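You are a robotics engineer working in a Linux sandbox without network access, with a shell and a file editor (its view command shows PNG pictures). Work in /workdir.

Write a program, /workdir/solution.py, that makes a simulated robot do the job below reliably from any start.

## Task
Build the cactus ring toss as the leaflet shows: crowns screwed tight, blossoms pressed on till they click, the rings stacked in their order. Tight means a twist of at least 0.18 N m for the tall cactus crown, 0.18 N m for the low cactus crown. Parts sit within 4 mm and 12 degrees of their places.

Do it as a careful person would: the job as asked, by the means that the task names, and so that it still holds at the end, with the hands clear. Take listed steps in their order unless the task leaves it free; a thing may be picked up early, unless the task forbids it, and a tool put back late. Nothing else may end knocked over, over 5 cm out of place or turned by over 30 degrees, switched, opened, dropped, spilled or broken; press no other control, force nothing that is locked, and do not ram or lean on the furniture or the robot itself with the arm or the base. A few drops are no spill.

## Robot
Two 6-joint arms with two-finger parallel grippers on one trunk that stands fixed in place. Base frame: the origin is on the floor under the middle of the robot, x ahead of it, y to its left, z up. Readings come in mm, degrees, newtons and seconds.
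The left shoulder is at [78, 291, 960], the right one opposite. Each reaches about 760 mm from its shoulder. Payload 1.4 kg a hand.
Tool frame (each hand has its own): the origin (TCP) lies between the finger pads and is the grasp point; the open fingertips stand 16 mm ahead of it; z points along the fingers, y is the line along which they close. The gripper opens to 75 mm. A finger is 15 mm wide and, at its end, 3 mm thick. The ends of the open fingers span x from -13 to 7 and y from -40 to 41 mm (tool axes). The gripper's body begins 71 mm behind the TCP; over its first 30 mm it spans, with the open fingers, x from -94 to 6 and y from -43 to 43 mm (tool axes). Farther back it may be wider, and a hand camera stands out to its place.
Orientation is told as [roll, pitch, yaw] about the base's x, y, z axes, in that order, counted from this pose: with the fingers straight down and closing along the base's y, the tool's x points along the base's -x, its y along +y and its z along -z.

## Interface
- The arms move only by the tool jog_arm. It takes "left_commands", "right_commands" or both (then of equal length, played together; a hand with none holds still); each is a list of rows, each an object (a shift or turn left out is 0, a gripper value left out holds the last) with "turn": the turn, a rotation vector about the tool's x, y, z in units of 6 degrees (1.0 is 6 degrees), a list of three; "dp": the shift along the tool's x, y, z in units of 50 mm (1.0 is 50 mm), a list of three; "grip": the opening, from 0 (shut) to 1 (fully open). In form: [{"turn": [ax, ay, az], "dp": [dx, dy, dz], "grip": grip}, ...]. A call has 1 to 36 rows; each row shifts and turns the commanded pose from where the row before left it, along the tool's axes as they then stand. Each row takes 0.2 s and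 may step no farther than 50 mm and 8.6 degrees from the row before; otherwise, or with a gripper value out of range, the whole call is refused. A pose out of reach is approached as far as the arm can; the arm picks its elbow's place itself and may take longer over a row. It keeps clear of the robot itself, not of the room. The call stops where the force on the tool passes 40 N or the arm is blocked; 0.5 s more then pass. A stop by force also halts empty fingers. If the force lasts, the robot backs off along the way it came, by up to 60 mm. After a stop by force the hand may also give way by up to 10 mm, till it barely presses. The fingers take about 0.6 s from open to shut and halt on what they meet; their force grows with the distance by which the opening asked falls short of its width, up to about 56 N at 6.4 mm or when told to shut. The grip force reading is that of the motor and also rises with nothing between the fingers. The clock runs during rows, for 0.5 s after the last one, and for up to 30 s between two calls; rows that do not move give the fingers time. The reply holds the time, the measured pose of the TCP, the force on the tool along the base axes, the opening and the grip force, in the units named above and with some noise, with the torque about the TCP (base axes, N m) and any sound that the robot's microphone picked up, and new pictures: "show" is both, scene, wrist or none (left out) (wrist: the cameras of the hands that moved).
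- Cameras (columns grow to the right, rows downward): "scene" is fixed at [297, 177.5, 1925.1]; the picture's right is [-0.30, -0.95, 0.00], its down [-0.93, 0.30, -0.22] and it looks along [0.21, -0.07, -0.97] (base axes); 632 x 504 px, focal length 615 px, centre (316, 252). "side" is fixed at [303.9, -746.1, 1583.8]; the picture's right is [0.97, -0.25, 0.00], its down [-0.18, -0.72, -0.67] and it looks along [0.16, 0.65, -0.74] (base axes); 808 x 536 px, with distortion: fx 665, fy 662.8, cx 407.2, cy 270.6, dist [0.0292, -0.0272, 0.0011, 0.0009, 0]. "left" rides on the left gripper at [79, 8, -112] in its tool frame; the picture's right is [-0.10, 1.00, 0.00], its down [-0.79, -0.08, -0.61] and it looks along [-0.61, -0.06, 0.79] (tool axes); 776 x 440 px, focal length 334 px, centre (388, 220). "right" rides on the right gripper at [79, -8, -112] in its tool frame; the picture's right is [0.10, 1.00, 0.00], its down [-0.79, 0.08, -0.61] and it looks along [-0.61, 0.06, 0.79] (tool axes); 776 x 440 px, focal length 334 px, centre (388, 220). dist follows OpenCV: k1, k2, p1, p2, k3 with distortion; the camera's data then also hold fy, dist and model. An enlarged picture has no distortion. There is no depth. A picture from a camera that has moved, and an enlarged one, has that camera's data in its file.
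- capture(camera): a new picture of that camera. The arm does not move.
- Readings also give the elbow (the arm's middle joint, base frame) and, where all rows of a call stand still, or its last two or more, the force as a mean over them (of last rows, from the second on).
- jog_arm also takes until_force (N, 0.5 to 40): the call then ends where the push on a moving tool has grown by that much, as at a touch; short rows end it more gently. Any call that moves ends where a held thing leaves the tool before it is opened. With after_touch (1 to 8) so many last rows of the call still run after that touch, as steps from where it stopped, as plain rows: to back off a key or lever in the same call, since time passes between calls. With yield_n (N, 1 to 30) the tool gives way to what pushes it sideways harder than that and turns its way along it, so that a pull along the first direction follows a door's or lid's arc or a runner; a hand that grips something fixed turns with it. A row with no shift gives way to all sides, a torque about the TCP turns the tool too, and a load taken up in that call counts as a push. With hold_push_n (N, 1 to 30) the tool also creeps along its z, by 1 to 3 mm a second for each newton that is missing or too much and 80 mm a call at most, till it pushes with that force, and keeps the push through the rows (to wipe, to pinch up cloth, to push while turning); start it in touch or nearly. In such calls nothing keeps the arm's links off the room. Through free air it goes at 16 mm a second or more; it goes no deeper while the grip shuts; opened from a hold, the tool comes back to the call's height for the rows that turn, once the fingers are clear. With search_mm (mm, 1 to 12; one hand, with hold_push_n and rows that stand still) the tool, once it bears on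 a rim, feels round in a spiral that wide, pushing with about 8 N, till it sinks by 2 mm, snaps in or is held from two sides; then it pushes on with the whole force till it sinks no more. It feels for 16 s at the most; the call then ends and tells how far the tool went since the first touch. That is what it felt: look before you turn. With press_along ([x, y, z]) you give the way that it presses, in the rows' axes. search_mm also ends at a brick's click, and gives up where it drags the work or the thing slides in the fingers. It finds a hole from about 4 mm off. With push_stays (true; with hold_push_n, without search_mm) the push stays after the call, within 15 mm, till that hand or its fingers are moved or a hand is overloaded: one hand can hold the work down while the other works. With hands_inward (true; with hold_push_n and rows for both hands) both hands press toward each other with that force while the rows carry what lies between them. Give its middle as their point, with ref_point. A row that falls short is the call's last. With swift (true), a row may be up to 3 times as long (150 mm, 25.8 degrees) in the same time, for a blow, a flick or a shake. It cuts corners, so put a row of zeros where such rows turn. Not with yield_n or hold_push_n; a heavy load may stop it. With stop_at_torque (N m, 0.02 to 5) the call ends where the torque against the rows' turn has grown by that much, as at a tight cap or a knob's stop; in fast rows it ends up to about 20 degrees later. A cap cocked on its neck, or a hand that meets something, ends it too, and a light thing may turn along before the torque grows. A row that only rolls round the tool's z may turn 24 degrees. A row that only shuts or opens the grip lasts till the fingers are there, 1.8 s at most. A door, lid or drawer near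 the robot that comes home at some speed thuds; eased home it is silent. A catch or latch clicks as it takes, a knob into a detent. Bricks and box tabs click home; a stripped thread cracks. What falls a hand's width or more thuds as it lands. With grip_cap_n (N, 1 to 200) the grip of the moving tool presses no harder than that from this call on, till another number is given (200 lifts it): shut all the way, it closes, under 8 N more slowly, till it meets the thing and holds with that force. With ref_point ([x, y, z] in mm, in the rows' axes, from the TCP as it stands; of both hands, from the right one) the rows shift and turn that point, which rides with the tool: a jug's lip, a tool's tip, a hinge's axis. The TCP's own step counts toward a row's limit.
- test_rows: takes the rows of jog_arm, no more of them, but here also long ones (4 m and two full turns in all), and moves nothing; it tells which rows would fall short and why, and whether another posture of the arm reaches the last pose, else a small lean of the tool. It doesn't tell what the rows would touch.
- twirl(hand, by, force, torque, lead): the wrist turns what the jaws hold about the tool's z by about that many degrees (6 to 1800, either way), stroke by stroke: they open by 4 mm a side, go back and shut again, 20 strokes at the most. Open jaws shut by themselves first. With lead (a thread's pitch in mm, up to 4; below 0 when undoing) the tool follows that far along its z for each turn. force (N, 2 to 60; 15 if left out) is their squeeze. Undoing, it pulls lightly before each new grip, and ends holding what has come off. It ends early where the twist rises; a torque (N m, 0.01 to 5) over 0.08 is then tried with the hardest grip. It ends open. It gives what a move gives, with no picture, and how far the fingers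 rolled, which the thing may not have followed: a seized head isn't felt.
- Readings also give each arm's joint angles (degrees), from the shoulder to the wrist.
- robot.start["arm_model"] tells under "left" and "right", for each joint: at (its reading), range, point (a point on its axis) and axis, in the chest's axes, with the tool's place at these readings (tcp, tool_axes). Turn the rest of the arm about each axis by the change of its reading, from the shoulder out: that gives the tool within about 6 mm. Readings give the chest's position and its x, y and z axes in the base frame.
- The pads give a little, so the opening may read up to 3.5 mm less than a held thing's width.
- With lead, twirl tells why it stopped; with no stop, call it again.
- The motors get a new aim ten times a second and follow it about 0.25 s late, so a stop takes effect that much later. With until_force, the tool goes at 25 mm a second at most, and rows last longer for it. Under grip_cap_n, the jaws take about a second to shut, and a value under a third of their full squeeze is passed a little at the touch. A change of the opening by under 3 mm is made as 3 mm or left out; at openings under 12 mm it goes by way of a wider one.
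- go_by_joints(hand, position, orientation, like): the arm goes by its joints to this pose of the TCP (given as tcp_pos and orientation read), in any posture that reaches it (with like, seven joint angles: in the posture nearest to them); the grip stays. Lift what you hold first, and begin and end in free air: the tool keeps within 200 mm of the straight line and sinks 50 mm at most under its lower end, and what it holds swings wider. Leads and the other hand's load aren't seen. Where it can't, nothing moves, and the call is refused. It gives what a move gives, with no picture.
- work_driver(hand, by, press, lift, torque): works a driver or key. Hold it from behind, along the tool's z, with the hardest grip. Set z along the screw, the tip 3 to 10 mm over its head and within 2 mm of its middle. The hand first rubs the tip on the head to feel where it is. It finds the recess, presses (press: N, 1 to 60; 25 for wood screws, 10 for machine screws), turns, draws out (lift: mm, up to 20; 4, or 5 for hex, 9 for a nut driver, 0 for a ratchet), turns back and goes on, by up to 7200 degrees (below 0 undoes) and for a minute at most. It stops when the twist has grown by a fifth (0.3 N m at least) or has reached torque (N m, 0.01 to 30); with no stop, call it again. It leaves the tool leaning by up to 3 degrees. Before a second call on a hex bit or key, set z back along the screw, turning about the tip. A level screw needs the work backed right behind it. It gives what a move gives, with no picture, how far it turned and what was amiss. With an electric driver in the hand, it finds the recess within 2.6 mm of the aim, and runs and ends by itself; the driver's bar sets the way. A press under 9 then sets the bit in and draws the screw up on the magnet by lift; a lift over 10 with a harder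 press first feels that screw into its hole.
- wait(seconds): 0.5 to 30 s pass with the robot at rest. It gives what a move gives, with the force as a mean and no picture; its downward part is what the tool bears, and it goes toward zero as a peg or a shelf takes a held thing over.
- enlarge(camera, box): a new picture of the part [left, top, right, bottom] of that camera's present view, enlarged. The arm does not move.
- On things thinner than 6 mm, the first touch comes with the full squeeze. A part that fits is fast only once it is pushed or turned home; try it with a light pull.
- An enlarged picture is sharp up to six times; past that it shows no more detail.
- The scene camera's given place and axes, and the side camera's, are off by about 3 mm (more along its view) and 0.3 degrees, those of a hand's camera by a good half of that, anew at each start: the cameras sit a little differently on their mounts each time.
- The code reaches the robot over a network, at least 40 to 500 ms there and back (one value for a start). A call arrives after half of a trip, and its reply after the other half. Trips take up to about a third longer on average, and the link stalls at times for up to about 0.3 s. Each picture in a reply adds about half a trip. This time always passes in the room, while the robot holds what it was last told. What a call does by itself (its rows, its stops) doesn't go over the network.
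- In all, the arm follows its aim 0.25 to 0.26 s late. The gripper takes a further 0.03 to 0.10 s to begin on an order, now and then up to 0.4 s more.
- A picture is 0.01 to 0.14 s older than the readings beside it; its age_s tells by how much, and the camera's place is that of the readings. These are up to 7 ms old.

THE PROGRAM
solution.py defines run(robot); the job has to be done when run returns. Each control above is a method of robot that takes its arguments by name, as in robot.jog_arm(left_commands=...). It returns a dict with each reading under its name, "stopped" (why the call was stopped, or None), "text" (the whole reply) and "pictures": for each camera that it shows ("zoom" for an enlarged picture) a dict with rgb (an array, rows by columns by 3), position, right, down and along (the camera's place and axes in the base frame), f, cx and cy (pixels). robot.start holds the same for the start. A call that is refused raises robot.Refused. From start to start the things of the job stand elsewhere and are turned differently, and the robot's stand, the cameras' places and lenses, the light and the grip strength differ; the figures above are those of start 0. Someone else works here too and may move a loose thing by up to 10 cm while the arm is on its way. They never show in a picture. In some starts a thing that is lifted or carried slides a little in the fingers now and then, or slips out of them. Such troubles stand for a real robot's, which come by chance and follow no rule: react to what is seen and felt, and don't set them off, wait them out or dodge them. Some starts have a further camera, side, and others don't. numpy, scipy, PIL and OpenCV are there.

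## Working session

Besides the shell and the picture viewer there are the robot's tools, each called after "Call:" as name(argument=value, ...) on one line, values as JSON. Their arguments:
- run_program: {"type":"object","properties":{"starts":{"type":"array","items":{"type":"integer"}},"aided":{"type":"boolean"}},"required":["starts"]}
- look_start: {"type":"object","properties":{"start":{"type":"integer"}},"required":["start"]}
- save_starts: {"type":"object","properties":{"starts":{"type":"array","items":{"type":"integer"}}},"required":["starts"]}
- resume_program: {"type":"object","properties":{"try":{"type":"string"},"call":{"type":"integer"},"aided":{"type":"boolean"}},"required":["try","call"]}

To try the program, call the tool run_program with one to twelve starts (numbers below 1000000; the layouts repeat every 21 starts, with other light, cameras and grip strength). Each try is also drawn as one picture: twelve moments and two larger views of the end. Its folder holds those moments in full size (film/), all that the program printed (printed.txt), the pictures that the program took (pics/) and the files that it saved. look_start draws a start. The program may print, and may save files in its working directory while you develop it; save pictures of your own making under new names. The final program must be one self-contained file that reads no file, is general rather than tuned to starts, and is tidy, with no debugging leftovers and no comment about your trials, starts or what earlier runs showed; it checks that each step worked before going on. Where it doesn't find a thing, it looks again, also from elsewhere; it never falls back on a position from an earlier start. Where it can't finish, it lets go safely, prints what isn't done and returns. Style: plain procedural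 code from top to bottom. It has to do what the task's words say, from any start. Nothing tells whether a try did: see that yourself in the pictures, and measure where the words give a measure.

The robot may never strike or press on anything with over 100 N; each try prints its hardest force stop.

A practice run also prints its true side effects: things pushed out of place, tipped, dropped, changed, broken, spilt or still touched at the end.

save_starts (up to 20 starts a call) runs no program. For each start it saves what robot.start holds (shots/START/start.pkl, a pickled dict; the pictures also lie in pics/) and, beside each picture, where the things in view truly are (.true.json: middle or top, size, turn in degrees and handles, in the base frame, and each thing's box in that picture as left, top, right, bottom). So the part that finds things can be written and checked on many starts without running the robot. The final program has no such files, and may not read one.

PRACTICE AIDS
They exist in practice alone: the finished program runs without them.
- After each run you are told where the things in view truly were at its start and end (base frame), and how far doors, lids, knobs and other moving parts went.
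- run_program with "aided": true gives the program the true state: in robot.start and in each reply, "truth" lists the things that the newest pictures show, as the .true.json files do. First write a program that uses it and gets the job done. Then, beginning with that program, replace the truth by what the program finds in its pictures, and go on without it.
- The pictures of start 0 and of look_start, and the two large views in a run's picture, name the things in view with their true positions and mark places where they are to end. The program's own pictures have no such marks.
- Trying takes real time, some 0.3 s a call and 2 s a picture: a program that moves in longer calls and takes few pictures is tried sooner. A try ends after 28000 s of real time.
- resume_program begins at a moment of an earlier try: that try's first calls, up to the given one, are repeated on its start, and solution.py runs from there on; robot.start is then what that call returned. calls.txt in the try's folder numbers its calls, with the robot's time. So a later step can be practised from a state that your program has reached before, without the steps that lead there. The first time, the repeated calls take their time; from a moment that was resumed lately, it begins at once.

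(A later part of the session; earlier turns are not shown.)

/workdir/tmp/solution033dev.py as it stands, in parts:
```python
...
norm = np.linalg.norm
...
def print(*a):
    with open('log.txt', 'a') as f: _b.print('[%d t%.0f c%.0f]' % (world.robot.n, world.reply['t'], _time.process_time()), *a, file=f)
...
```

Call:
run_program(starts=[147,149,150,151,153,154,159,160,161,162,164,167])

```text
start 147: the program ran to its end; ended at 3430 s after 1448 calls; force stops 0; side effects: none; picture: runs/034_start147/film.png
truly, at the start (base frame, mm): game board middle [676.0, 37.0, 795.0], turned 90.0 degrees; long trunk piece middle [446.0, 243.0, 740.0], turned -173.0 degrees; cactus arm middle [799.0, 462.0, 734.0], turned -84.0 degrees; short trunk piece middle [491.0, 64.0, 731.0], turned 107.0 degrees; cactus arm middle [491.0, 256.0, 734.0], turned -90.0 degrees; long trunk piece middle [539.0, -124.0, 740.0], turned 43.0 degrees; cactus arm middle [794.0, 346.0, 734.0], turned -89.0 degrees; barrel cactus middle [463.0, 326.0, 752.0], turned -50.0 degrees; toss ring middle [560.0, -292.0, 725.0], turned 24.0 degrees; toss ring middle [455.0, -96.0, 725.0], turned -5.0 degrees; toss ring middle [654.0, -247.0, 725.0], turned -5.0 degrees; toss ring middle [713.0, -388.0, 725.0], turned -103.0 degrees; tall cactus crown middle [415.0, 74.0, 737.0], turned -10.0 degrees; cactus blossom middle [454.0, -364.0, 727.0], turned -98.0 degrees; low cactus crown middle [558.0, -7.0, 737.0], turned 43.0 degrees; cactus blossom middle [419.0, -233.0, 727.0], turned -99.0 degrees
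truly, at the end (base frame, mm): game board middle [640.0, 51.0, 795.0], turned 95.0 degrees; long trunk piece middle [639.0, 66.0, 764.0], turned -175.0 degrees; cactus arm middle [650.0, -32.0, 863.0], turned 91.0 degrees; short trunk piece middle [651.0, -53.0, 821.0], turned 94.0 degrees; cactus arm middle [652.0, -73.0, 815.0], turned -85.0 degrees; long trunk piece middle [651.0, -53.0, 764.0], turned 93.0 degrees; cactus arm middle [637.0, 87.0, 815.0], turned 94.0 degrees; barrel cactus middle [628.0, 181.0, 776.0], turned -59.0 degrees; toss ring middle [627.0, 182.0, 749.0], turned 76.0 degrees; toss ring middle [627.0, 181.0, 760.0], turned 32.0 degrees; toss ring middle [626.0, 181.0, 771.0], turned 48.0 degrees; toss ring middle [627.0, 182.0, 782.0], turned -81.0 degrees; tall cactus crown middle [650.0, -53.0, 890.0], turned 137.0 degrees; cactus blossom middle [650.0, -53.0, 923.0], turned -50.0 degrees; low cactus crown middle [639.0, 66.0, 830.0], turned 153.0 degrees; cactus blossom middle [639.0, 66.0, 851.0], turned -61.0 degrees
cactus arm: stopped in row 7 (right hand): the held thing left the tool; the commanded pose is now the measured one
The ring toss is built.

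start 149: the program ran to its end; ended at 2593 s after 1258 calls; force stops 0; side effects: none; picture: runs/034_start149/film.png
truly, at the start (base frame, mm): game board middle [609.0, -27.0, 795.0], turned -89.0 degrees; long trunk piece middle [445.0, 108.0, 740.0], turned -91.0 degrees; cactus arm middle [699.0, 270.0, 734.0], turned -100.0 degrees; short trunk piece middle [458.0, -192.0, 731.0], turned -168.0 degrees; cactus arm middle [624.0, 325.0, 760.0], turned 115.0 degrees; long trunk piece middle [434.0, -449.0, 740.0], turned -33.0 degrees; cactus arm middle [448.0, -7.0, 734.0], turned -14.0 degrees; barrel cactus middle [382.0, 209.0, 752.0], turned 34.0 degrees; toss ring middle [383.0, -221.0, 725.0], turned 113.0 degrees; toss ring middle [468.0, -321.0, 725.0], turned -92.0 degrees; toss ring middle [648.0, -259.0, 725.0], turned -77.0 degrees; toss ring middle [541.0, -457.0, 725.0], turned -135.0 degrees; tall cactus crown middle [441.0, -82.0, 737.0], turned -32.0 degrees; cactus blossom middle [382.0, 74.0, 727.0], turned -44.0 degrees; low cactus crown middle [371.0, -306.0, 737.0], turned -125.0 degrees; cactus blossom middle [378.0, 277.0, 727.0], turned 107.0 degrees
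truly, at the end (base frame, mm): game board middle [602.0, -18.0, 795.0], turned -88.0 degrees; long trunk piece middle [598.0, 86.0, 764.0], turned -89.0 degrees; cactus arm middle [598.0, 66.0, 863.0], turned -90.0 degrees; short trunk piece middle [598.0, 87.0, 821.0], turned 178.0 degrees; cactus arm middle [598.0, 107.0, 815.0], turned 91.0 degrees; long trunk piece middle [602.0, -33.0, 764.0], turned 2.0 degrees; cactus arm middle [602.0, -53.0, 815.0], turned -90.0 degrees; barrel cactus middle [605.0, -148.0, 776.0], turned -10.0 degrees; toss ring middle [606.0, -149.0, 749.0], turned 114.0 degrees; toss ring middle [605.0, -149.0, 760.0], turned -78.0 degrees; toss ring middle [604.0, -147.0, 771.0], turned -75.0 degrees; toss ring middle [606.0, -149.0, 782.0], turned -89.0 degrees; tall cactus crown middle [598.0, 87.0, 890.0], turned 164.0 degrees; cactus blossom middle [598.0, 87.0, 923.0], turned -38.0 degrees; low cactus crown middle [602.0, -33.0, 830.0], turned 137.0 degrees; cactus blossom middle [602.0, -33.0, 851.0], turned 84.0 degrees
The ring toss is built.

start 150: the program ran to its end; ended at 2532 s after 1112 calls; force stops 0; side effects: none; picture: runs/034_start150/film.png
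truly, at the start (base frame, mm): game board middle [613.0, 40.0, 795.0], turned -96.0 degrees; long trunk piece middle [457.0, 105.0, 740.0], turned 102.0 degrees; cactus arm middle [665.0, 290.0, 746.0], turned 71.0 degrees; short trunk piece middle [476.0, -75.0, 731.0], turned -152.0 degrees; cactus arm middle [321.0, 281.0, 734.0], turned 49.0 degrees; long trunk piece middle [361.0, 38.0, 740.0], turned 152.0 degrees; cactus arm middle [723.0, 348.0, 746.0], turned -67.0 degrees; barrel cactus middle [378.0, 114.0, 752.0], turned -114.0 degrees; toss ring middle [431.0, -315.0, 725.0], turned -17.0 degrees; toss ring middle [550.0, -263.0, 725.0], turned 159.0 degrees; toss ring middle [469.0, -152.0, 725.0], turned -69.0 degrees; toss ring middle [653.0, -404.0, 725.0], turned 85.0 degrees; tall cactus crown middle [374.0, -162.0, 737.0], turned -36.0 degrees; cactus blossom middle [353.0, -43.0, 727.0], turned -129.0 degrees; low cactus crown middle [459.0, 34.0, 737.0], turned -18.0 degrees; cactus blossom middle [481.0, 187.0, 727.0], turned 92.0 degrees
truly, at the end (base frame, mm): game board middle [594.0, 55.0, 795.0], turned -99.0 degrees; long trunk piece middle [610.0, 159.0, 764.0], turned 79.0 degrees; cactus arm middle [614.0, 178.0, 815.0], turned 80.0 degrees; short trunk piece middle [610.0, 158.0, 821.0], turned -100.0 degrees; cactus arm middle [588.0, 20.0, 815.0], turned -101.0 degrees; cactus arm middle [607.0, 138.0, 863.0], turned -101.0 degrees; barrel cactus middle [575.0, -73.0, 776.0], turned -146.0 degrees; toss ring middle [574.0, -75.0, 749.0], turned 48.0 degrees; toss ring middle [576.0, -73.0, 760.0], turned -166.0 degrees; toss ring middle [576.0, -73.0, 771.0], turned -33.0 degrees; toss ring middle [575.0, -72.0, 782.0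], turned 107.0 degrees; tall cactus crown middle [610.0, 158.0, 890.0], turned -133.0 degrees; cactus blossom middle [610.0, 158.0, 923.0], turned -81.0 degrees; low cactus crown middle [592.0, 40.0, 830.0], turned 132.0 degrees; cactus blossom middle [592.0, 40.0, 851.0], turned 86.0 degrees
The ring toss is built.

start 151: the program ran to its end; ended at 2561 s after 1274 calls; force stops 0; side effects: none; picture: runs/034_start151/film.png
truly, at the start (base frame, mm): game board middle [685.0, 98.0, 795.0], turned -90.0 degrees; long trunk piece middle [409.0, 356.0, 740.0], turned 8.0 degrees; cactus arm middle [556.0, 371.0, 746.0], turned 157.0 degrees; short trunk piece middle [486.0, 151.0, 731.0], turned -103.0 degrees; cactus arm middle [787.0, 309.0, 734.0], turned 50.0 degrees; long trunk piece middle [500.0, 89.0, 740.0], turned 59.0 degrees; cactus arm middle [534.0, 191.0, 734.0], turned 159.0 degrees; barrel cactus middle [474.0, 19.0, 752.0], turned 77.0 degrees; toss ring middle [743.0, -219.0, 725.0], turned 161.0 degrees; toss ring middle [456.0, -90.0, 725.0], turned -105.0 degrees; toss ring middle [545.0, -300.0, 725.0], turned -18.0 degrees; toss ring middle [586.0, -186.0, 725.0], turned -24.0 degrees; tall cactus crown middle [403.0, 85.0, 737.0], turned -100.0 degrees; cactus blossom middle [417.0, 271.0, 727.0], turned -50.0 degrees; low cactus crown middle [556.0, -102.0, 737.0], turned -17.0 degrees; cactus blossom middle [586.0, -27.0, 727.0], turned 175.0 degrees
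truly, at the end (base frame, mm): game board middle [640.0, 117.0, 795.0], turned -84.0 degrees; long trunk piece middle [641.0, 102.0, 764.0], turned 5.0 degrees; cactus arm middle [627.0, 242.0, 815.0], turned 95.0 degrees; short trunk piece middle [629.0, 221.0, 821.0], turned -85.0 degrees; cactus arm middle [630.0, 201.0, 863.0], turned -87.0 degrees; long trunk piece middle [629.0, 221.0, 764.0], turned 93.0 degrees; cactus arm middle [642.0, 81.0, 815.0], turned -89.0 degrees; barrel cactus middle [652.0, -13.0, 776.0], turned 53.0 degrees; toss ring middle [651.0, -13.0, 749.0], turned 167.0 degrees; toss ring middle [652.0, -13.0, 760.0], turned -129.0 degrees; toss ring middle [652.0, -13.0, 771.0], turned 6.0 degrees; toss ring middle [651.0, -14.0, 782.0], turned -4.0 degrees; tall cactus crown middle [629.0, 221.0, 890.0], turned 153.0 degrees; cactus blossom middle [629.0, 221.0, 923.0], turned -52.0 degrees; low cactus crown middle [641.0, 102.0, 830.0], turned 175.0 degrees; cactus blossom middle [641.0, 102.0, 851.0], turned 156.0 degrees
The ring toss is built.

start 153: the program ran to its end; ended at 3163 s after 1492 calls; force stops 0; side effects: none; picture: runs/034_start153/film.png
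truly, at the start (base frame, mm): game board middle [582.0, 58.0, 795.0], turned -90.0 degrees; long trunk piece middle [436.0, 235.0, 740.0], turned -156.0 degrees; cactus arm middle [311.0, 471.0, 734.0], turned -95.0 degrees; short trunk piece middle [417.0, -16.0, 731.0], turned -159.0 degrees; cactus arm middle [334.0, 176.0, 750.0], turned -170.0 degrees; long trunk piece middle [516.0, -160.0, 740.0], turned -97.0 degrees; cactus arm middle [782.0, 414.0, 734.0], turned -37.0 degrees; barrel cactus middle [347.0, 271.0, 752.0], turned -45.0 degrees; toss ring middle [495.0, -279.0, 725.0], turned -83.0 degrees; toss ring middle [382.0, -326.0, 725.0], turned -73.0 degrees; toss ring middle [400.0, -130.0, 725.0], turned 40.0 degrees; toss ring middle [703.0, -247.0, 725.0], turned 77.0 degrees; tall cactus crown middle [453.0, 160.0, 737.0], turned -150.0 degrees; cactus blossom middle [407.0, 82.0, 727.0], turned 112.0 degrees; low cactus crown middle [590.0, -215.0, 737.0], turned -38.0 degrees; cactus blossom middle [444.0, -206.0, 727.0], turned 70.0 degrees
truly, at the end (base frame, mm): game board middle [579.0, 66.0, 795.0], turned -89.0 degrees; long trunk piece middle [577.0, 171.0, 764.0], turned -179.0 degrees; cactus arm middle [579.0, 31.0, 815.0], turned -91.0 degrees; short trunk piece middle [577.0, 171.0, 821.0], turned -90.0 degrees; cactus arm middle [577.0, 191.0, 815.0], turned 90.0 degrees; long trunk piece middle [579.0, 51.0, 764.0], turned -86.0 degrees; cactus arm middle [576.0, 150.0, 863.0], turned -92.0 degrees; barrel cactus middle [581.0, -64.0, 776.0], turned -75.0 degrees; toss ring middle [581.0, -65.0, 749.0], turned -52.0 degrees; toss ring middle [582.0, -66.0, 760.0], turned -12.0 degrees; toss ring middle [581.0, -65.0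, 771.0], turned 68.0 degrees; toss ring middle [580.0, -66.0, 782.0], turned 107.0 degrees; tall cactus crown middle [577.0, 171.0, 890.0], turned 126.0 degrees; cactus blossom middle [577.0, 171.0, 923.0], turned 129.0 degrees; low cactus crown middle [579.0, 51.0, 830.0], turned 130.0 degrees; cactus blossom middle [579.0, 51.0, 851.0], turned -71.0 degrees
tall crown: stopped in row 7 (left hand): the held thing left the tool; the commanded pose is now the measured one
tall crown: stopped in row 7 (left hand): the held thing left the tool; the commanded pose is now the measured one
pink blossom: the fingers did not close on the pink blossom
yellow blossom: the fingers did not close on the yellow blossom
The ring toss is built.

start 154: the program ran to its end; ended at 2642 s after 1240 calls; force stops 0; side effects: none; picture: runs/034_start154/film.png
truly, at the start (base frame, mm): game board middle [521.0, 98.0, 795.0], turned -92.0 degrees; long trunk piece middle [417.0, 161.0, 740.0], turned -1.0 degrees; cactus arm middle [390.0, 369.0, 758.0], turned 33.0 degrees; short trunk piece middle [552.0, -138.0, 731.0], turned 47.0 degrees; cactus arm middle [231.0, 438.0, 734.0], turned -56.0 degrees; long trunk piece middle [293.0, -102.0, 740.0], turned -107.0 degrees; cactus arm middle [634.0, 384.0, 734.0], turned -74.0 degrees; barrel cactus middle [283.0, 111.0, 752.0], turned -59.0 degrees; toss ring middle [495.0, -395.0, 725.0], turned 131.0 degrees; toss ring middle [325.0, -283.0, 725.0], turned -177.0 degrees; toss ring middle [678.0, -238.0, 725.0], turned 77.0 degrees; toss ring middle [382.0, -176.0, 725.0], turned 70.0 degrees; tall cactus crown middle [321.0, 5.0, 737.0], turned 5.0 degrees; cactus blossom middle [346.0, 195.0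, 727.0], turned 53.0 degrees; low cactus crown middle [284.0, 177.0, 737.0], turned -106.0 degrees; cactus blossom middle [338.0, 293.0, 727.0], turned -36.0 degrees
truly, at the end (base frame, mm): game board middle [519.0, 96.0, 795.0], turned -94.0 degrees; long trunk piece middle [526.0, 201.0, 764.0], turned -5.0 degrees; cactus arm middle [527.0, 222.0, 815.0], turned 85.0 degrees; short trunk piece middle [526.0, 201.0, 821.0], turned 85.0 degrees; cactus arm middle [524.0, 180.0, 863.0], turned -96.0 degrees; long trunk piece middle [518.0, 81.0, 764.0], turned -94.0 degrees; cactus arm middle [516.0, 61.0, 815.0], turned -96.0 degrees; barrel cactus middle [511.0, -34.0, 776.0], turned -106.0 degrees; toss ring middle [510.0, -33.0, 749.0], turned -172.0 degrees; toss ring middle [510.0, -33.0, 760.0], turned -91.0 degrees; toss ring middle [509.0, -34.0, 771.0], turned 105.0 degrees; toss ring middle [509.0, -34.0, 782.0], turned 97.0 degrees; tall cactus crown middle [525.0, 201.0, 890.0], turned 118.0 degrees; cactus blossom middle [525.0, 201.0, 923.0], turned 53.0 degrees; low cactus crown middle [518.0, 81.0, 830.0], turned 122.0 degrees; cactus blossom middle [518.0, 81.0, 851.0], turned -56.0 degrees
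tall crown: the tall crown does not go on
The ring toss is built.

start 159: the program ran to its end; ended at 2136 s after 1125 calls; force stops 0; side effects: none; picture: runs/034_start159/film.png
truly, at the start (base frame, mm): game board middle [513.0, 50.0, 795.0], turned -86.0 degrees; long trunk piece middle [264.0, 85.0, 740.0], turned 81.0 degrees; cactus arm middle [482.0, 489.0, 734.0], turned -28.0 degrees; short trunk piece middle [355.0, 251.0, 731.0], turned -35.0 degrees; cactus arm middle [566.0, 358.0, 763.0], turned -91.0 degrees; long trunk piece middle [273.0, -345.0, 740.0], turned 120.0 degrees; cactus arm middle [724.0, 362.0, 734.0], turned -130.0 degrees; barrel cactus middle [339.0, 131.0, 752.0], turned 76.0 degrees; toss ring middle [424.0, -439.0, 725.0], turned -37.0 degrees; toss ring middle [262.0, -97.0, 725.0], turned 70.0 degrees; toss ring middle [299.0, -200.0, 725.0], turned -30.0 degrees; toss ring middle [591.0, -316.0, 725.0], turned 143.0 degrees; tall cactus crown middle [279.0, 245.0, 737.0], turned 13.0 degrees; cactus blossom middle [335.0, 14.0, 727.0], turned 170.0 degrees; low cactus crown middle [332.0, -87.0, 737.0], turned 178.0 degrees; cactus blossom middle [401.0, 100.0, 727.0], turned 164.0 degrees
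truly, at the end (base frame, mm): game board middle [509.0, 55.0, 795.0], turned -88.0 degrees; long trunk piece middle [510.0, 40.0, 764.0], turned 3.0 degrees; cactus arm middle [510.0, 19.0, 815.0], turned -90.0 degrees; short trunk piece middle [505.0, 160.0, 821.0], turned 1.0 degrees; cactus arm middle [505.0, 180.0, 815.0], turned 91.0 degrees; long trunk piece middle [505.0, 160.0, 764.0], turned -179.0 degrees; cactus arm middle [505.0, 139.0, 863.0], turned -91.0 degrees; barrel cactus middle [514.0, -75.0, 776.0], turned 50.0 degrees; toss ring middle [514.0, -76.0, 749.0], turned 9.0 degrees; toss ring middle [514.0, -74.0, 760.0], turned 161.0 degrees; toss ring middle [514.0, -74.0, 771.0], turned 32.0 degrees; toss ring middle [513.0, -76.0, 782.0], turned 174.0 degrees; tall cactus crown middle [505.0, 160.0, 890.0], turned 150.0 degrees; cactus blossom middle [505.0, 160.0, 923.0], turned -156.0 degrees; low cactus crown middle [510.0, 40.0, 830.0], turned 172.0 degrees; cactus blossom middle [510.0, 40.0, 851.0], turned 140.0 degrees
The ring toss is built.

start 160: the program ran to its end; ended at 2431 s after 1301 calls; force stops 0; side effects: none; picture: runs/034_start160/film.png
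truly, at the start (base frame, mm): game board middle [566.0, 11.0, 795.0], turned -86.0 degrees; long trunk piece middle [348.0, 288.0, 740.0], turned 175.0 degrees; cactus arm middle [303.0, 391.0, 734.0], turned -130.0 degrees; short trunk piece middle [353.0, 202.0, 731.0], turned 128.0 degrees; cactus arm middle [567.0, 303.0, 746.0], turned -60.0 degrees; long trunk piece middle [498.0, -244.0, 740.0], turned -125.0 degrees; cactus arm middle [722.0, 369.0, 734.0], turned -105.0 degrees; barrel cactus middle [425.0, 200.0, 752.0], turned -2.0 degrees; toss ring middle [456.0, -448.0, 725.0], turned -7.0 degrees; toss ring middle [408.0, -229.0, 725.0], turned -88.0 degrees; toss ring middle [597.0, -236.0, 725.0], turned -58.0 degrees; toss ring middle [542.0, -412.0, 725.0], turned 98.0 degrees; tall cactus crown middle [375.0, 24.0, 737.0], turned -142.0 degrees; cactus blossom middle [314.0, -265.0, 727.0], turned 170.0 degrees; low cactus crown middle [429.0, 130.0, 737.0], turned -156.0 degrees; cactus blossom middle [375.0, -68.0, 727.0], turned -84.0 degrees
truly, at the end (base frame, mm): game board middle [555.0, 15.0, 795.0], turned -91.0 degrees; long trunk piece middle [554.0, 0.0, 764.0], turned 86.0 degrees; cactus arm middle [557.0, 141.0, 815.0], turned 87.0 degrees; short trunk piece middle [557.0, 120.0, 821.0], turned 177.0 degrees; cactus arm middle [552.0, -20.0, 815.0], turned -97.0 degrees; long trunk piece middle [557.0, 120.0, 764.0], turned -93.0 degrees; cactus arm middle [555.0, 100.0, 863.0], turned -94.0 degrees; barrel cactus middle [551.0, -115.0, 776.0], turned -36.0 degrees; toss ring middle [551.0, -116.0, 749.0], turned 53.0 degrees; toss ring middle [551.0, -116.0, 760.0], turned -43.0 degrees; toss ring middle [550.0, -115.0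, 771.0], turned -29.0 degrees; toss ring middle [551.0, -116.0, 782.0], turned 157.0 degrees; tall cactus crown middle [557.0, 120.0, 890.0], turned 130.0 degrees; cactus blossom middle [557.0, 120.0, 923.0], turned -124.0 degrees; low cactus crown middle [554.0, 0.0, 830.0], turned 155.0 degrees; cactus blossom middle [554.0, 0.0, 851.0], turned -70.0 degrees
pink blossom: the fingers did not close on the pink blossom
The ring toss is built.

start 161: the program ran to its end; ended at 2020 s after 1087 calls; force stops 0; side effects: none; picture: runs/034_start161/film.png
truly, at the start (base frame, mm): game board middle [489.0, -130.0, 795.0], turned -87.0 degrees; long trunk piece middle [302.0, -41.0, 740.0], turned 67.0 degrees; cactus arm middle [210.0, 134.0, 734.0], turned 70.0 degrees; short trunk piece middle [271.0, -123.0, 731.0], turned 108.0 degrees; cactus arm middle [384.0, 116.0, 739.0], turned 77.0 degrees; long trunk piece middle [354.0, -144.0, 740.0], turned 10.0 degrees; cactus arm middle [286.0, 224.0, 734.0], turned -83.0 degrees; barrel cactus middle [681.0, 108.0, 752.0], turned -159.0 degrees; toss ring middle [415.0, -498.0, 725.0], turned 41.0 degrees; toss ring middle [338.0, -269.0, 725.0], turned -84.0 degrees; toss ring middle [503.0, -397.0, 725.0], turned -14.0 degrees; toss ring middle [335.0, -401.0, 725.0], turned -142.0 degrees; tall cactus crown middle [253.0, 40.0, 737.0], turned -9.0 degrees; cactus blossom middle [579.0, -405.0, 727.0], turned 6.0 degrees; low cactus crown middle [364.0, 31.0, 737.0], turned -140.0 degrees; cactus blossom middle [413.0, -386.0, 727.0], turned -175.0 degrees
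truly, at the end (base frame, mm): game board middle [485.0, -132.0, 795.0], turned -88.0 degrees; long trunk piece middle [485.0, -146.0, 764.0], turned 1.0 degrees; cactus arm middle [482.0, -47.0, 863.0], turned -90.0 degrees; short trunk piece middle [482.0, -27.0, 821.0], turned 90.0 degrees; cactus arm middle [484.0, -167.0, 815.0], turned -94.0 degrees; long trunk piece middle [482.0, -27.0, 764.0], turned 1.0 degrees; cactus arm middle [481.0, -6.0, 815.0], turned 91.0 degrees; barrel cactus middle [488.0, -261.0, 776.0], turned 144.0 degrees; toss ring middle [489.0, -260.0, 749.0], turned -3.0 degrees; toss ring middle [487.0, -262.0, 760.0], turned -143.0 degrees; toss ring middle [487.0, -261.0, 771.0], turned 18.0 degrees; toss ring middle [487.0, -261.0, 782.0], turned -140.0 degrees; tall cactus crown middle [481.0, -27.0, 890.0], turned 167.0 degrees; cactus blossom middle [481.0, -27.0, 923.0], turned 54.0 degrees; low cactus crown middle [485.0, -147.0, 830.0], turned 147.0 degrees; cactus blossom middle [485.0, -147.0, 851.0], turned -145.0 degrees
short trunk: the fingers did not close on the short trunk
The ring toss is built.

start 162: the program ran to its end; ended at 2311 s after 1184 calls; force stops 0; side effects: none; picture: runs/034_start162/film.png
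truly, at the start (base frame, mm): game board middle [555.0, 30.0, 795.0], turned -90.0 degrees; long trunk piece middle [386.0, 46.0, 740.0], turned -73.0 degrees; cactus arm middle [259.0, 307.0, 734.0], turned -59.0 degrees; short trunk piece middle [326.0, 134.0, 731.0], turned 24.0 degrees; cactus arm middle [407.0, 258.0, 748.0], turned 178.0 degrees; long trunk piece middle [744.0, -301.0, 740.0], turned -153.0 degrees; cactus arm middle [409.0, 199.0, 745.0], turned 19.0 degrees; barrel cactus middle [363.0, 322.0, 752.0], turned -7.0 degrees; toss ring middle [569.0, -217.0, 725.0], turned -93.0 degrees; toss ring middle [349.0, -44.0, 725.0], turned -86.0 degrees; toss ring middle [432.0, -381.0, 725.0], turned 54.0 degrees; toss ring middle [580.0, -378.0, 725.0], turned -28.0 degrees; tall cactus crown middle [431.0, -80.0, 737.0], turned 36.0 degrees; cactus blossom middle [362.0, -150.0, 727.0], turned 28.0 degrees; low cactus crown middle [446.0, -230.0, 737.0], turned -90.0 degrees; cactus blossom middle [352.0, -238.0, 727.0], turned -32.0 degrees
truly, at the end (base frame, mm): game board middle [555.0, 29.0, 795.0], turned -90.0 degrees; long trunk piece middle [554.0, 134.0, 764.0], turned -93.0 degrees; cactus arm middle [554.0, 114.0, 863.0], turned -92.0 degrees; short trunk piece middle [554.0, 134.0, 821.0], turned 88.0 degrees; cactus arm middle [554.0, 154.0, 815.0], turned 89.0 degrees; long trunk piece middle [554.0, 14.0, 764.0], turned -180.0 degrees; cactus arm middle [553.0, -7.0, 815.0], turned -95.0 degrees; barrel cactus middle [555.0, -102.0, 776.0], turned -61.0 degrees; toss ring middle [554.0, -103.0, 749.0], turned -63.0 degrees; toss ring middle [555.0, -103.0, 760.0], turned -73.0 degrees; toss ring middle [555.0, -103.0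, 771.0], turned 100.0 degrees; toss ring middle [555.0, -103.0, 782.0], turned 0.0 degrees; tall cactus crown middle [554.0, 134.0, 890.0], turned -139.0 degrees; cactus blossom middle [554.0, 134.0, 923.0], turned 106.0 degrees; low cactus crown middle [555.0, 14.0, 830.0], turned 169.0 degrees; cactus blossom middle [555.0, 14.0, 851.0], turned 5.0 degrees
pink blossom: stopped in row 6 (left hand): the held thing left the tool; the commanded pose is now the measured one
pink blossom: the pink blossom is not where it was
The ring toss is built.

start 164: the program ran to its end; ended at 2227 s after 1186 calls; force stops 0; side effects: none; picture: runs/034_start164/film.png
truly, at the start (base frame, mm): game board middle [579.0, -85.0, 795.0], turned -91.0 degrees; long trunk piece middle [392.0, 41.0, 740.0], turned -10.0 degrees; cactus arm middle [433.0, 131.0, 734.0], turned 20.0 degrees; short trunk piece middle [433.0, -362.0, 731.0], turned -72.0 degrees; cactus arm middle [604.0, 126.0, 734.0], turned 176.0 degrees; long trunk piece middle [452.0, 82.0, 740.0], turned -120.0 degrees; cactus arm middle [729.0, 150.0, 734.0], turned -127.0 degrees; barrel cactus middle [364.0, 141.0, 752.0], turned -52.0 degrees; toss ring middle [512.0, -346.0, 725.0], turned -29.0 degrees; toss ring middle [355.0, -225.0, 725.0], turned -6.0 degrees; toss ring middle [690.0, -498.0, 725.0], turned -70.0 degrees; toss ring middle [623.0, -362.0, 725.0], turned 85.0 degrees; tall cactus crown middle [286.0, -327.0, 737.0], turned 42.0 degrees; cactus blossom middle [456.0, -87.0, 727.0], turned -87.0 degrees; low cactus crown middle [372.0, -435.0, 737.0], turned -2.0 degrees; cactus blossom middle [402.0, -27.0, 727.0], turned -88.0 degrees
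truly, at the end (base frame, mm): game board middle [573.0, -83.0, 795.0], turned -93.0 degrees; long trunk piece middle [578.0, 22.0, 764.0], turned -4.0 degrees; cactus arm middle [580.0, 42.0, 815.0], turned 86.0 degrees; short trunk piece middle [578.0, 22.0, 821.0], turned -4.0 degrees; cactus arm middle [570.0, -119.0, 815.0], turned -95.0 degrees; long trunk piece middle [572.0, -98.0, 764.0], turned 177.0 degrees; cactus arm middle [576.0, 1.0, 863.0], turned -96.0 degrees; barrel cactus middle [565.0, -213.0, 776.0], turned -93.0 degrees; toss ring middle [564.0, -214.0, 749.0], turned -2.0 degrees; toss ring middle [566.0, -214.0, 760.0], turned 50.0 degrees; toss ring middle [564.0, -214.0, 771.0], turned -44.0 degrees; toss ring middle [565.0, -213.0, 782.0], turned 96.0 degrees; tall cactus crown middle [578.0, 22.0, 890.0], turned 109.0 degrees; cactus blossom middle [578.0, 22.0, 923.0], turned -55.0 degrees; low cactus crown middle [572.0, -98.0, 830.0], turned -35.0 degrees; cactus blossom middle [572.0, -98.0, 851.0], turned -82.0 degrees
low crown: the fingers did not close on the low crown
The ring toss is built.

start 167: the program ran to its end; ended at 2292 s after 1241 calls; force stops 0; side effects: none; picture: runs/034_start167/film.png
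truly, at the start (base frame, mm): game board middle [564.0, 28.0, 795.0], turned -85.0 degrees; long trunk piece middle [325.0, 217.0, 740.0], turned -93.0 degrees; cactus arm middle [429.0, 154.0, 734.0], turned 16.0 degrees; short trunk piece middle [394.0, 2.0, 731.0], turned 159.0 degrees; cactus arm middle [317.0, 299.0, 734.0], turned -40.0 degrees; long trunk piece middle [441.0, 66.0, 740.0], turned -89.0 degrees; cactus arm middle [641.0, 314.0, 747.0], turned -108.0 degrees; barrel cactus middle [534.0, 424.0, 752.0], turned 96.0 degrees; toss ring middle [349.0, -180.0, 725.0], turned -39.0 degrees; toss ring middle [627.0, -210.0, 725.0], turned -167.0 degrees; toss ring middle [461.0, -405.0, 725.0], turned 19.0 degrees; toss ring middle [604.0, -425.0, 725.0], turned 144.0 degrees; tall cactus crown middle [338.0, 131.0, 737.0], turned -172.0 degrees; cactus blossom middle [533.0, -305.0, 727.0], turned -164.0 degrees; low cactus crown middle [440.0, -139.0, 737.0], turned 149.0 degrees; cactus blossom middle [332.0, -24.0, 727.0], turned 157.0 degrees
truly, at the end (base frame, mm): game board middle [561.0, 34.0, 795.0], turned -86.0 degrees; long trunk piece middle [562.0, 19.0, 764.0], turned -176.0 degrees; cactus arm middle [553.0, 118.0, 863.0], turned -89.0 degrees; short trunk piece middle [553.0, 138.0, 821.0], turned -177.0 degrees; cactus arm middle [552.0, 159.0, 815.0], turned 93.0 degrees; long trunk piece middle [553.0, 139.0, 764.0], turned -86.0 degrees; cactus arm middle [561.0, -2.0, 815.0], turned -91.0 degrees; barrel cactus middle [570.0, -96.0, 776.0], turned 113.0 degrees; toss ring middle [568.0, -96.0, 749.0], turned -48.0 degrees; toss ring middle [569.0, -96.0, 760.0], turned -163.0 degrees; toss ring middle [569.0, -97.0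, 771.0], turned 54.0 degrees; toss ring middle [568.0, -97.0, 782.0], turned 163.0 degrees; tall cactus crown middle [553.0, 139.0, 890.0], turned 143.0 degrees; cactus blossom middle [553.0, 139.0, 923.0], turned -95.0 degrees; low cactus crown middle [562.0, 19.0, 830.0], turned 155.0 degrees; cactus blossom middle [562.0, 19.0, 851.0], turned -169.0 degrees
The ring toss is built.
```

```bash
cd /workdir; cp solution.py tmp/solution034final.py; rm -rf tmp/src034; cp -r src tmp/src034; ls runs/034_start150 runs/034_start150/film; python - <<'E'
from PIL import Image
im=Image.open('/workdir/runs/034_start150/film.png'); print(im.size)
E
head -c 1500 runs/034_start150/calls.txt; cat tmp/st.py
```

```text
runs/034_start150:
calls.txt
film
film.png
pics
printed.txt
solution.py

runs/034_start150/film:
00_0s.png
01_88s.png
02_186s.png
03_342s.png
04_620s.png
05_814s.png
06_1105s.png
07_1294s.png
08_1770s.png
09_2149s.png
10_2308s.png
11_2532s.png
(1280, 1000)
1 4.7 s jog_arm
2 10.1 s jog_arm
3 10.5 s capture
4 11.6 s enlarge
5 12.5 s enlarge
6 13.2 s enlarge
7 13.9 s enlarge
8 14.7 s enlarge
9 15.4 s enlarge
10 16.1 s enlarge
11 17.0 s enlarge
12 17.7 s enlarge
13 18.4 s enlarge
14 19.2 s enlarge
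15 19.9 s enlarge
16 20.7 s enlarge
17 21.4 s enlarge
18 22.2 s enlarge
19 36.0 s jog_arm
20 36.6 s capture
21 39.8 s jog_arm
22 40.2 s capture
23 43.2 s jog_arm
24 43.6 s capture
25 47.6 s jog_arm
26 48.0 s capture
27 52.9 s jog_arm
28 53.4 s capture
29 57.6 s jog_arm
30 58.1 s capture
31 64.2 s jog_arm
32 64.7 s capture
33 71.2 s jog_arm
34 75.7 s jog_arm
35 76.1 s capture
36 79.4 s jog_arm
37 80.0 s capture
38 83.4 s jog_arm
39 83.8 s capture
40 87.9 s jog_arm
41 88.3 s capture
42 91.9 s jog_arm
43 92.3 s capture
44 96.1 s jog_arm
45 96.5 s capture
46 102.7 s jog_arm
47 103.2 s capture
48 110.6 s jog_arm
49 141.1 s capture
50 142.2 s enlarge
51 143.2 s enlarge
52 145.6 s jog_arm
53 152.7 s jog_arm
54 153.2 s capture
55 156.3 s jog_arm
56 158.7 s jog_arm
57 161.0 s jog_arm
58 163.4 s jog_arm
59 167.3 s jog_arm
60 175.8 s jog_arm
61 177.4 s jog_arm
62 177.8 s capture
63 178.6 s enlarge
64 181.2 s jog_arm
65 181.7 s capture
66 182.4 s enlarge
67 184.7 s jog_arm
68 185.8 s jog_arm
69 186.9 s jog_arm
70 188.1 s jog_arm
71 189.4 s jog_arm
72 190.8 s jog_arm
73 192.1 s jog_arm
74 193.6 s jog_arm
75 194.9 s jog_arm
76 196.3 s jog_arm
77 197.6 s jog_arm
78 198.1 s capture
79 198.8 s enlarge
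80 201.0 s jog_arm
81 202.4 s jog_arm
82 203.7 s jog_aimport sys,re,glob
for d in sorted(glob.glob('runs/%s_start*'%sys.argv[1])):
    L=open(d+'/log.txt').read()
    for k in (6,7):
        m=re.search(r'STEP %d .*?(STEP|END)'%k,L,re.S)
        if not m: continue
        s=re.findall(r"stroke (-?\d+) (\w+) (\d) board \S+ z \[(.*)\]",m.group(0))
        if s: print(d[9:],k,len(s),'sum',sum(int(x[0]) for x in s),'last',' '.join(x[0]+x[1][0] for x in s[-7:]),'z',s[0][3].split(',')[-1],s[-1][3].split(',')[-1])
```

View /workdir/runs/034_start150/film.png

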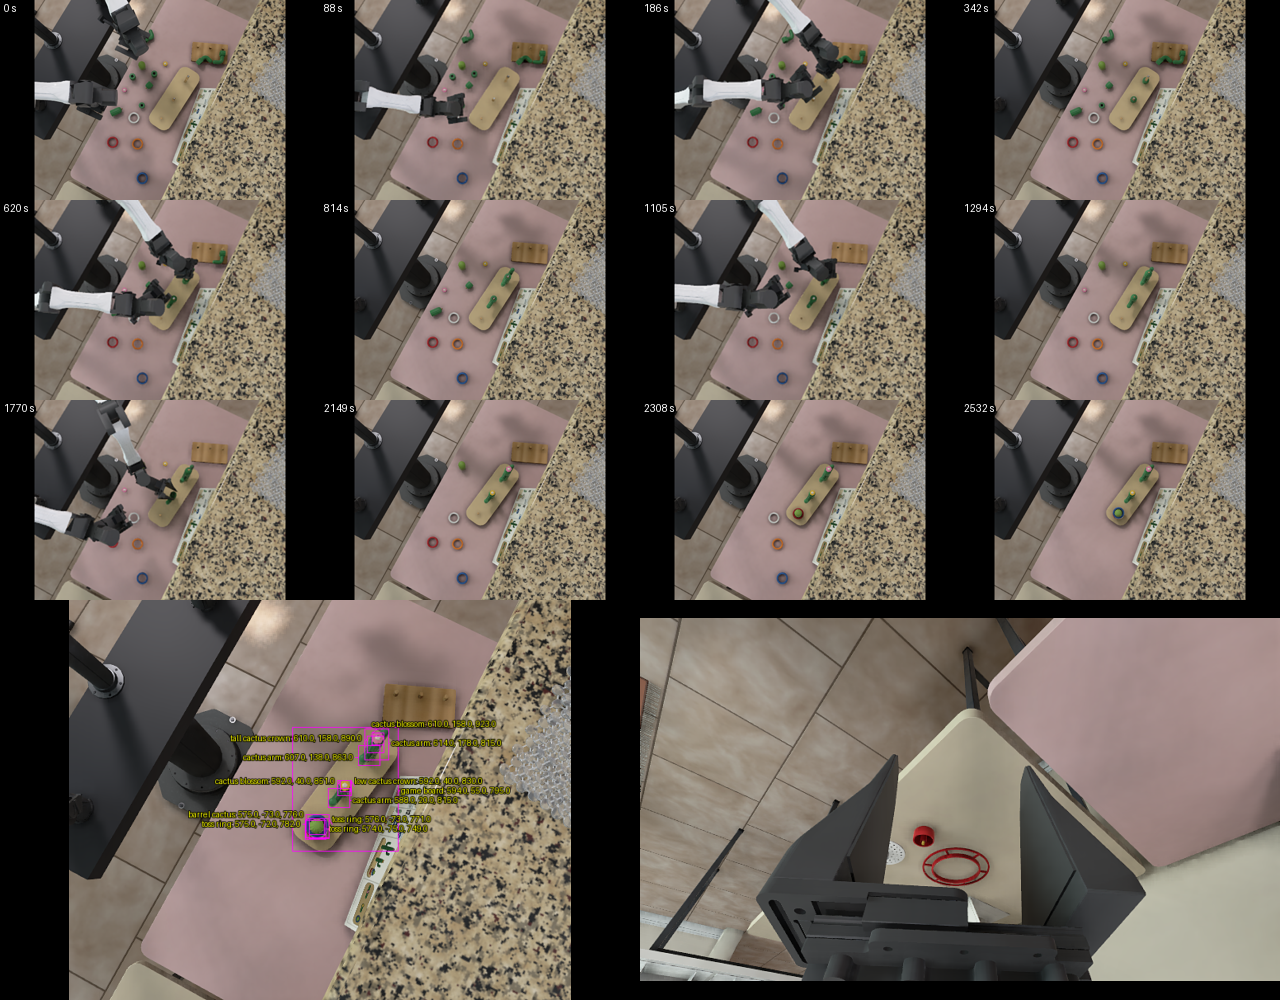

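```bash
cd /workdir; for s in 147 150 167; do ls runs/034_start$s/pics | tail -8 | tr '\n' ' '; echo; done
```

```text
958_right.json 958_right.png 959_zoom.json 959_zoom.png 982_right.json 982_right.png 983_zoom.json 983_zoom.png 
990_zoom.json 990_zoom.png 993_scene.json 993_scene.png 994_zoom.json 994_zoom.png 998_right.json 998_right.png 
986_left.json 986_left.png 987_zoom.json 987_zoom.png 993_left.json 993_left.png 994_zoom.json 994_zoom.png 
```

```bash
cd /workdir; python - <<'E'
import glob,os,re
from PIL import Image,ImageDraw
S=[147,149,150,151,153,154,159,160,161,162,164,167]
W,H=620,352
for part in (0,1):
  M=Image.new('RGB',(W*3,H*2))
  for i,s in enumerate(S[6*part:6*part+6]):
    fs=sorted(glob.glob(f'runs/034_start{s}/pics/*.png'),key=lambda f:int(os.path.basename(f).split('_')[0]))
    print(s,[os.path.basename(f) for f in fs[-4:]])
    im=Image.open(fs[-1]).convert('RGB').resize((W,H)); ImageDraw.Draw(im).text((4,4),str(s),fill='yellow')
    M.paste(im,(W*(i%3),H*(i//3)))
  M.save(f'tmp/end{part}.png')
E
```

```text
147 ['1488_left.png', '1489_zoom.png', '1494_left.png', '1495_zoom.png']
149 ['1304_right.png', '1305_zoom.png', '1309_right.png', '1310_zoom.png']
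150 ['1160_right.png', '1161_zoom.png', '1165_right.png', '1166_zoom.png']
151 ['1318_right.png', '1319_zoom.png', '1324_right.png', '1325_zoom.png']
153 ['1540_right.png', '1541_zoom.png', '1545_right.png', '1546_zoom.png']
154 ['1289_right.png', '1290_zoom.png', '1295_right.png', '1296_zoom.png']
159 ['1171_right.png', '1172_zoom.png', '1176_right.png', '1177_zoom.png']
160 ['1346_right.png', '1347_zoom.png', '1352_right.png', '1353_zoom.png']
161 ['1130_right.png', '1131_zoom.png', '1136_right.png', '1137_zoom.png']
162 ['1230_right.png', '1231_zoom.png', '1235_right.png', '1236_zoom.png']
164 ['1230_right.png', '1231_zoom.png', '1236_right.png', '1237_zoom.png']
167 ['1285_right.png', '1286_zoom.png', '1291_right.png', '1292_zoom.png']
```

View /workdir/tmp/end0.png

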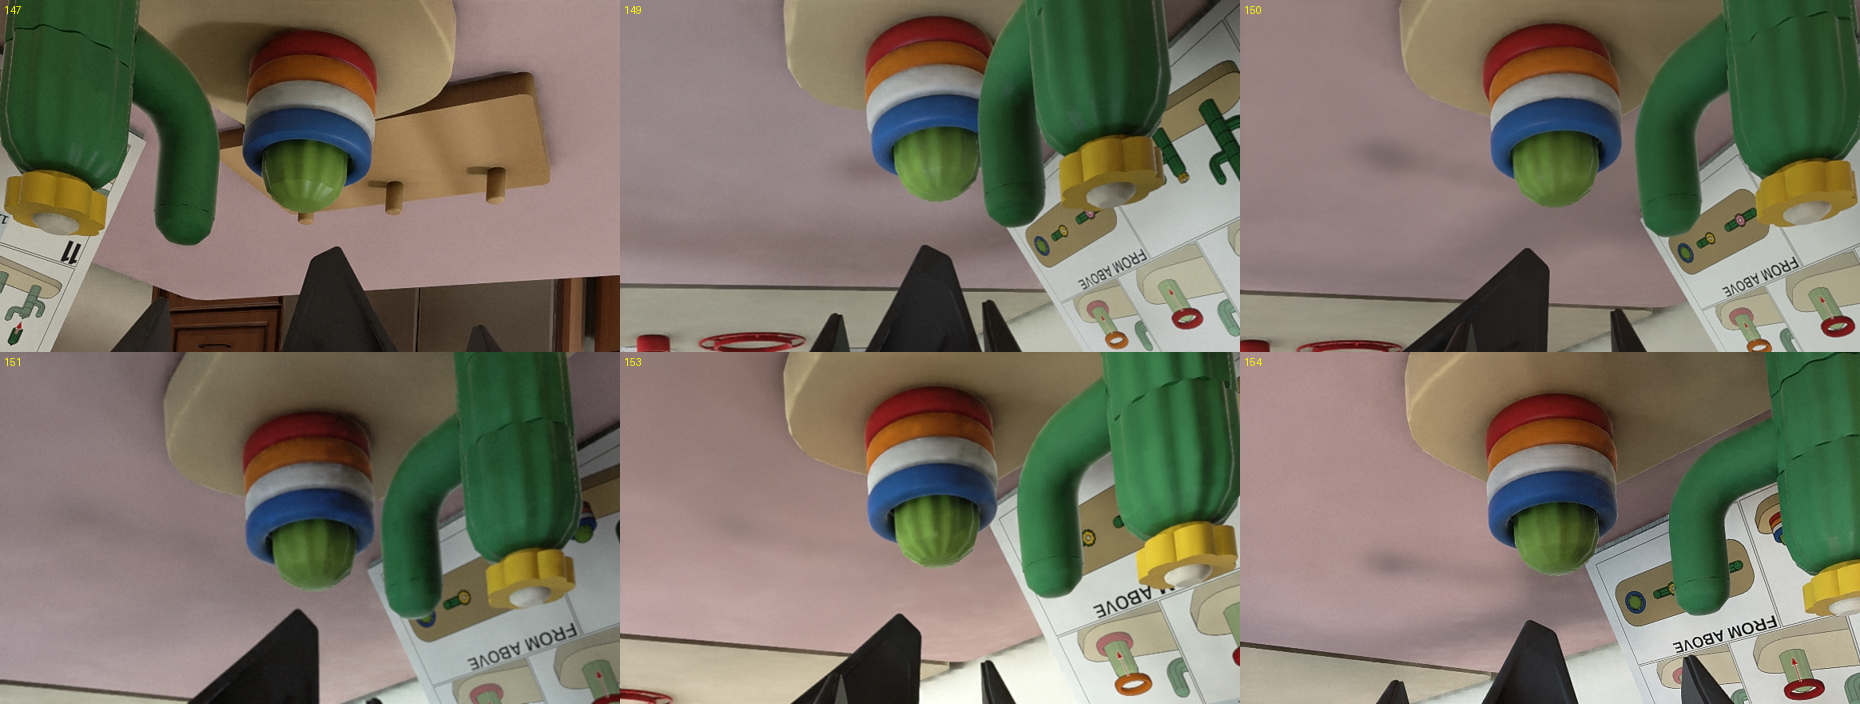

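View /workdir/tmp/end1.png

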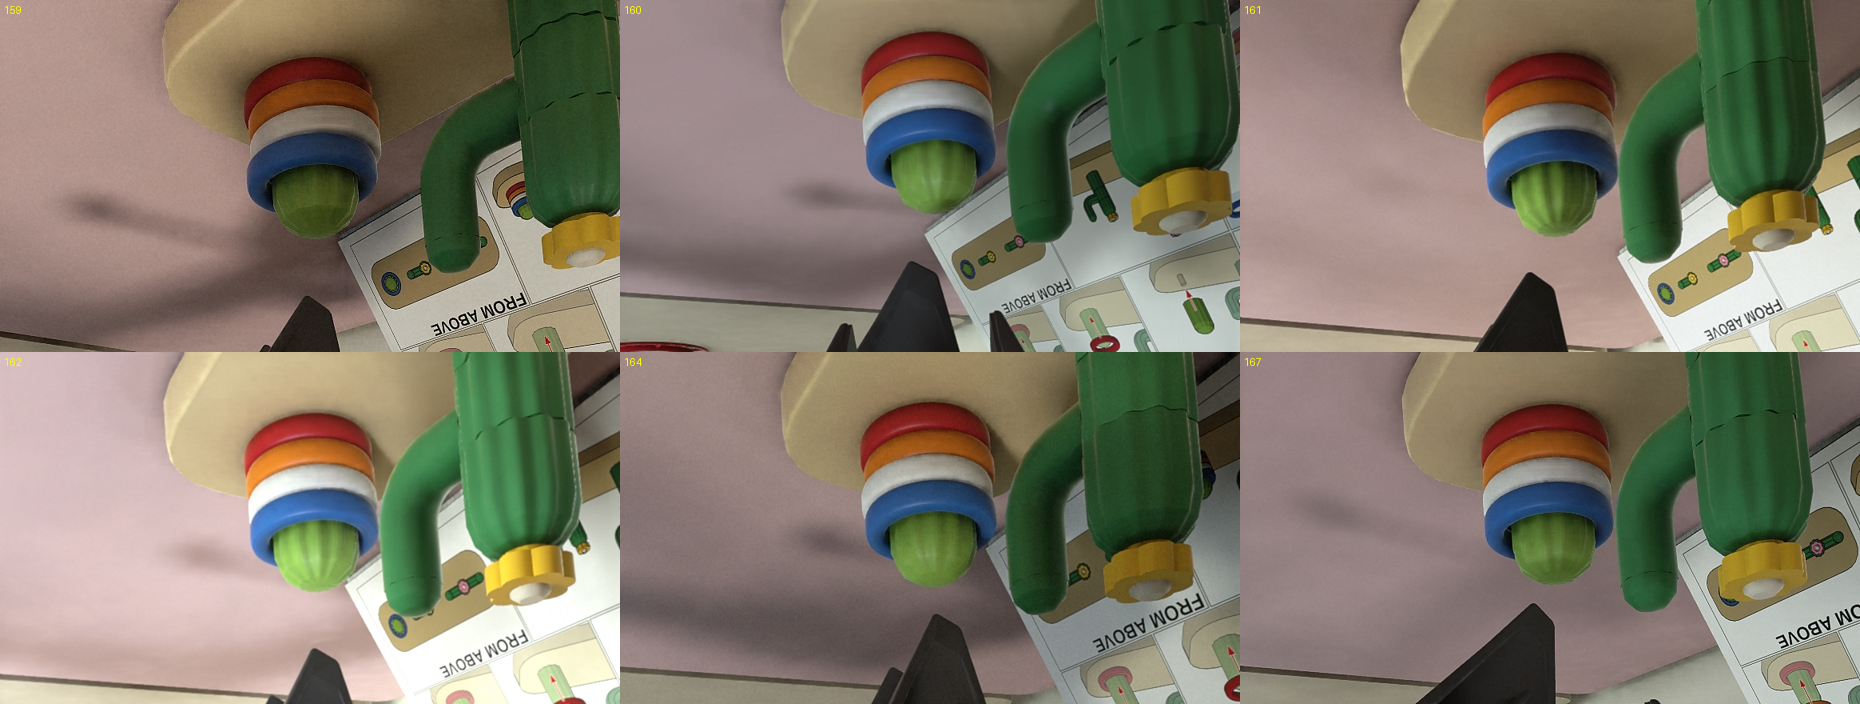

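```bash
cd /workdir; cat > tmp/tol.py <<'E'
import numpy as np
# board(x,y,yaw); tall-post parts; mid-post parts; peg parts; arm yaws
D={147:((640,51,95),[(651,-53),(651,-53),(650,-53),(650,-53)],[(639,66)]*3,[(628,181),(627,182),(627,181),(626,181),(627,182)],[91,-85,94]),
149:((602,-18,-88),[(598,86),(598,87)],[(602,-33)],[(605,-148),(606,-149),(605,-149),(604,-147)],[-90,91,-90]),
150:((594,55,-99),[(610,159),(610,158)],[(592,40)],[(575,-73),(574,-75),(576,-73),(575,-72)],[80,-101,-101]),
151:((640,117,-84),[(629,221)],[(641,102)],[(652,-13),(651,-13),(651,-14)],[95,-87,-89]),
153:((579,66,-89),[(577,171)],[(579,51)],[(581,-64),(581,-65),(582,-66),(580,-66)],[-91,90,-92]),
154:((519,96,-94),[(526,201),(525,201)],[(518,81)],[(511,-34),(510,-33),(509,-34)],[85,-96,-96]),
159:((509,55,-88),[(505,160)],[(510,40)],[(514,-75),(514,-76),(514,-74),(513,-76)],[-90,91,-91]),
160:((555,15,-91),[(557,120)],[(554,0)],[(551,-115),(551,-116),(550,-115)],[87,-97,-94]),
161:((485,-132,-88),[(482,-27),(481,-27)],[(485,-146),(485,-147)],[(488,-261),(489,-260),(487,-262),(487,-261)],[-90,-94,91]),
162:((555,29,-90),[(554,134)],[(554,14),(555,14)],[(555,-102),(554,-103),(555,-103)],[-92,89,-95]),
164:((573,-83,-93),[(578,22)],[(572,-98)],[(565,-213),(564,-214),(566,-214)],[86,-95,-96]),
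167:((561,34,-86),[(553,138),(553,139)],[(562,19)],[(570,-96),(568,-96),(569,-96),(569,-97),(568,-97)],[-89,93,-91])}
for s,(b,t,m,p,a) in D.items():
    u=np.array([np.cos(np.radians(b[2])),np.sin(np.radians(b[2]))])
    e=max(np.linalg.norm(np.array(q)-b[:2]-u*d) for g,d in((t,-105),(m,15),(p,130)) for q in g)
    print(s,'worst offset %.1f mm'%e,'worst arm turn %d deg'%max(abs((x-b[2]+90)%180-90) for x in a))
E
python tmp/tol.py; cat runs/034_start160/pics/1000_*.json | head -c 600; ls runs/034_start160/pics/*scene.png | wc -l
python - <<'E'
import glob,os,cv2,numpy as np,json
for s in (153,160):
    fs=sorted(glob.glob(f'/workdir/runs/034_start{s}/pics/*_scene.png'),key=lambda f:int(os.path.basename(f).split('_')[0]))
    print(s,[os.path.basename(f).split('_')[0] for f in fs])
E
```

```text
147 worst offset 2.7 mm worst arm turn 4 deg
149 worst offset 2.7 mm worst arm turn 2 deg
150 worst offset 2.4 mm worst arm turn 2 deg
151 worst offset 3.1 mm worst arm turn 5 deg
153 worst offset 2.4 mm worst arm turn 3 deg
154 worst offset 1.3 mm worst arm turn 2 deg
159 worst offset 1.2 mm worst arm turn 3 deg
160 worst offset 2.7 mm worst arm turn 6 deg
161 worst offset 2.7 mm worst arm turn 6 deg
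162 worst offset 2.2 mm worst arm turn 5 deg
164 worst offset 2.5 mm worst arm turn 3 deg
167 worst offset 2.5 mm worst arm turn 5 deg
24
153 ['000', '005', '062', '118', '169', '221', '243', '265', '287', '308', '329', '350', '370', '392', '441', '492', '510', '528', '546', '596', '612', '631', '644', '688', '838', '856', '902', '1239', '1253', '1302', '1315', '1365', '1400', '1440', '1478', '1514']
160 ['000', '004', '058', '112', '159', '179', '227', '246', '286', '335', '353', '371', '410', '452', '689', '724', '1090', '1103', '1137', '1180', '1215', '1254', '1288', '1324']cat: 'runs/034_start160/pics/1000_*.json': No such file or directory
```

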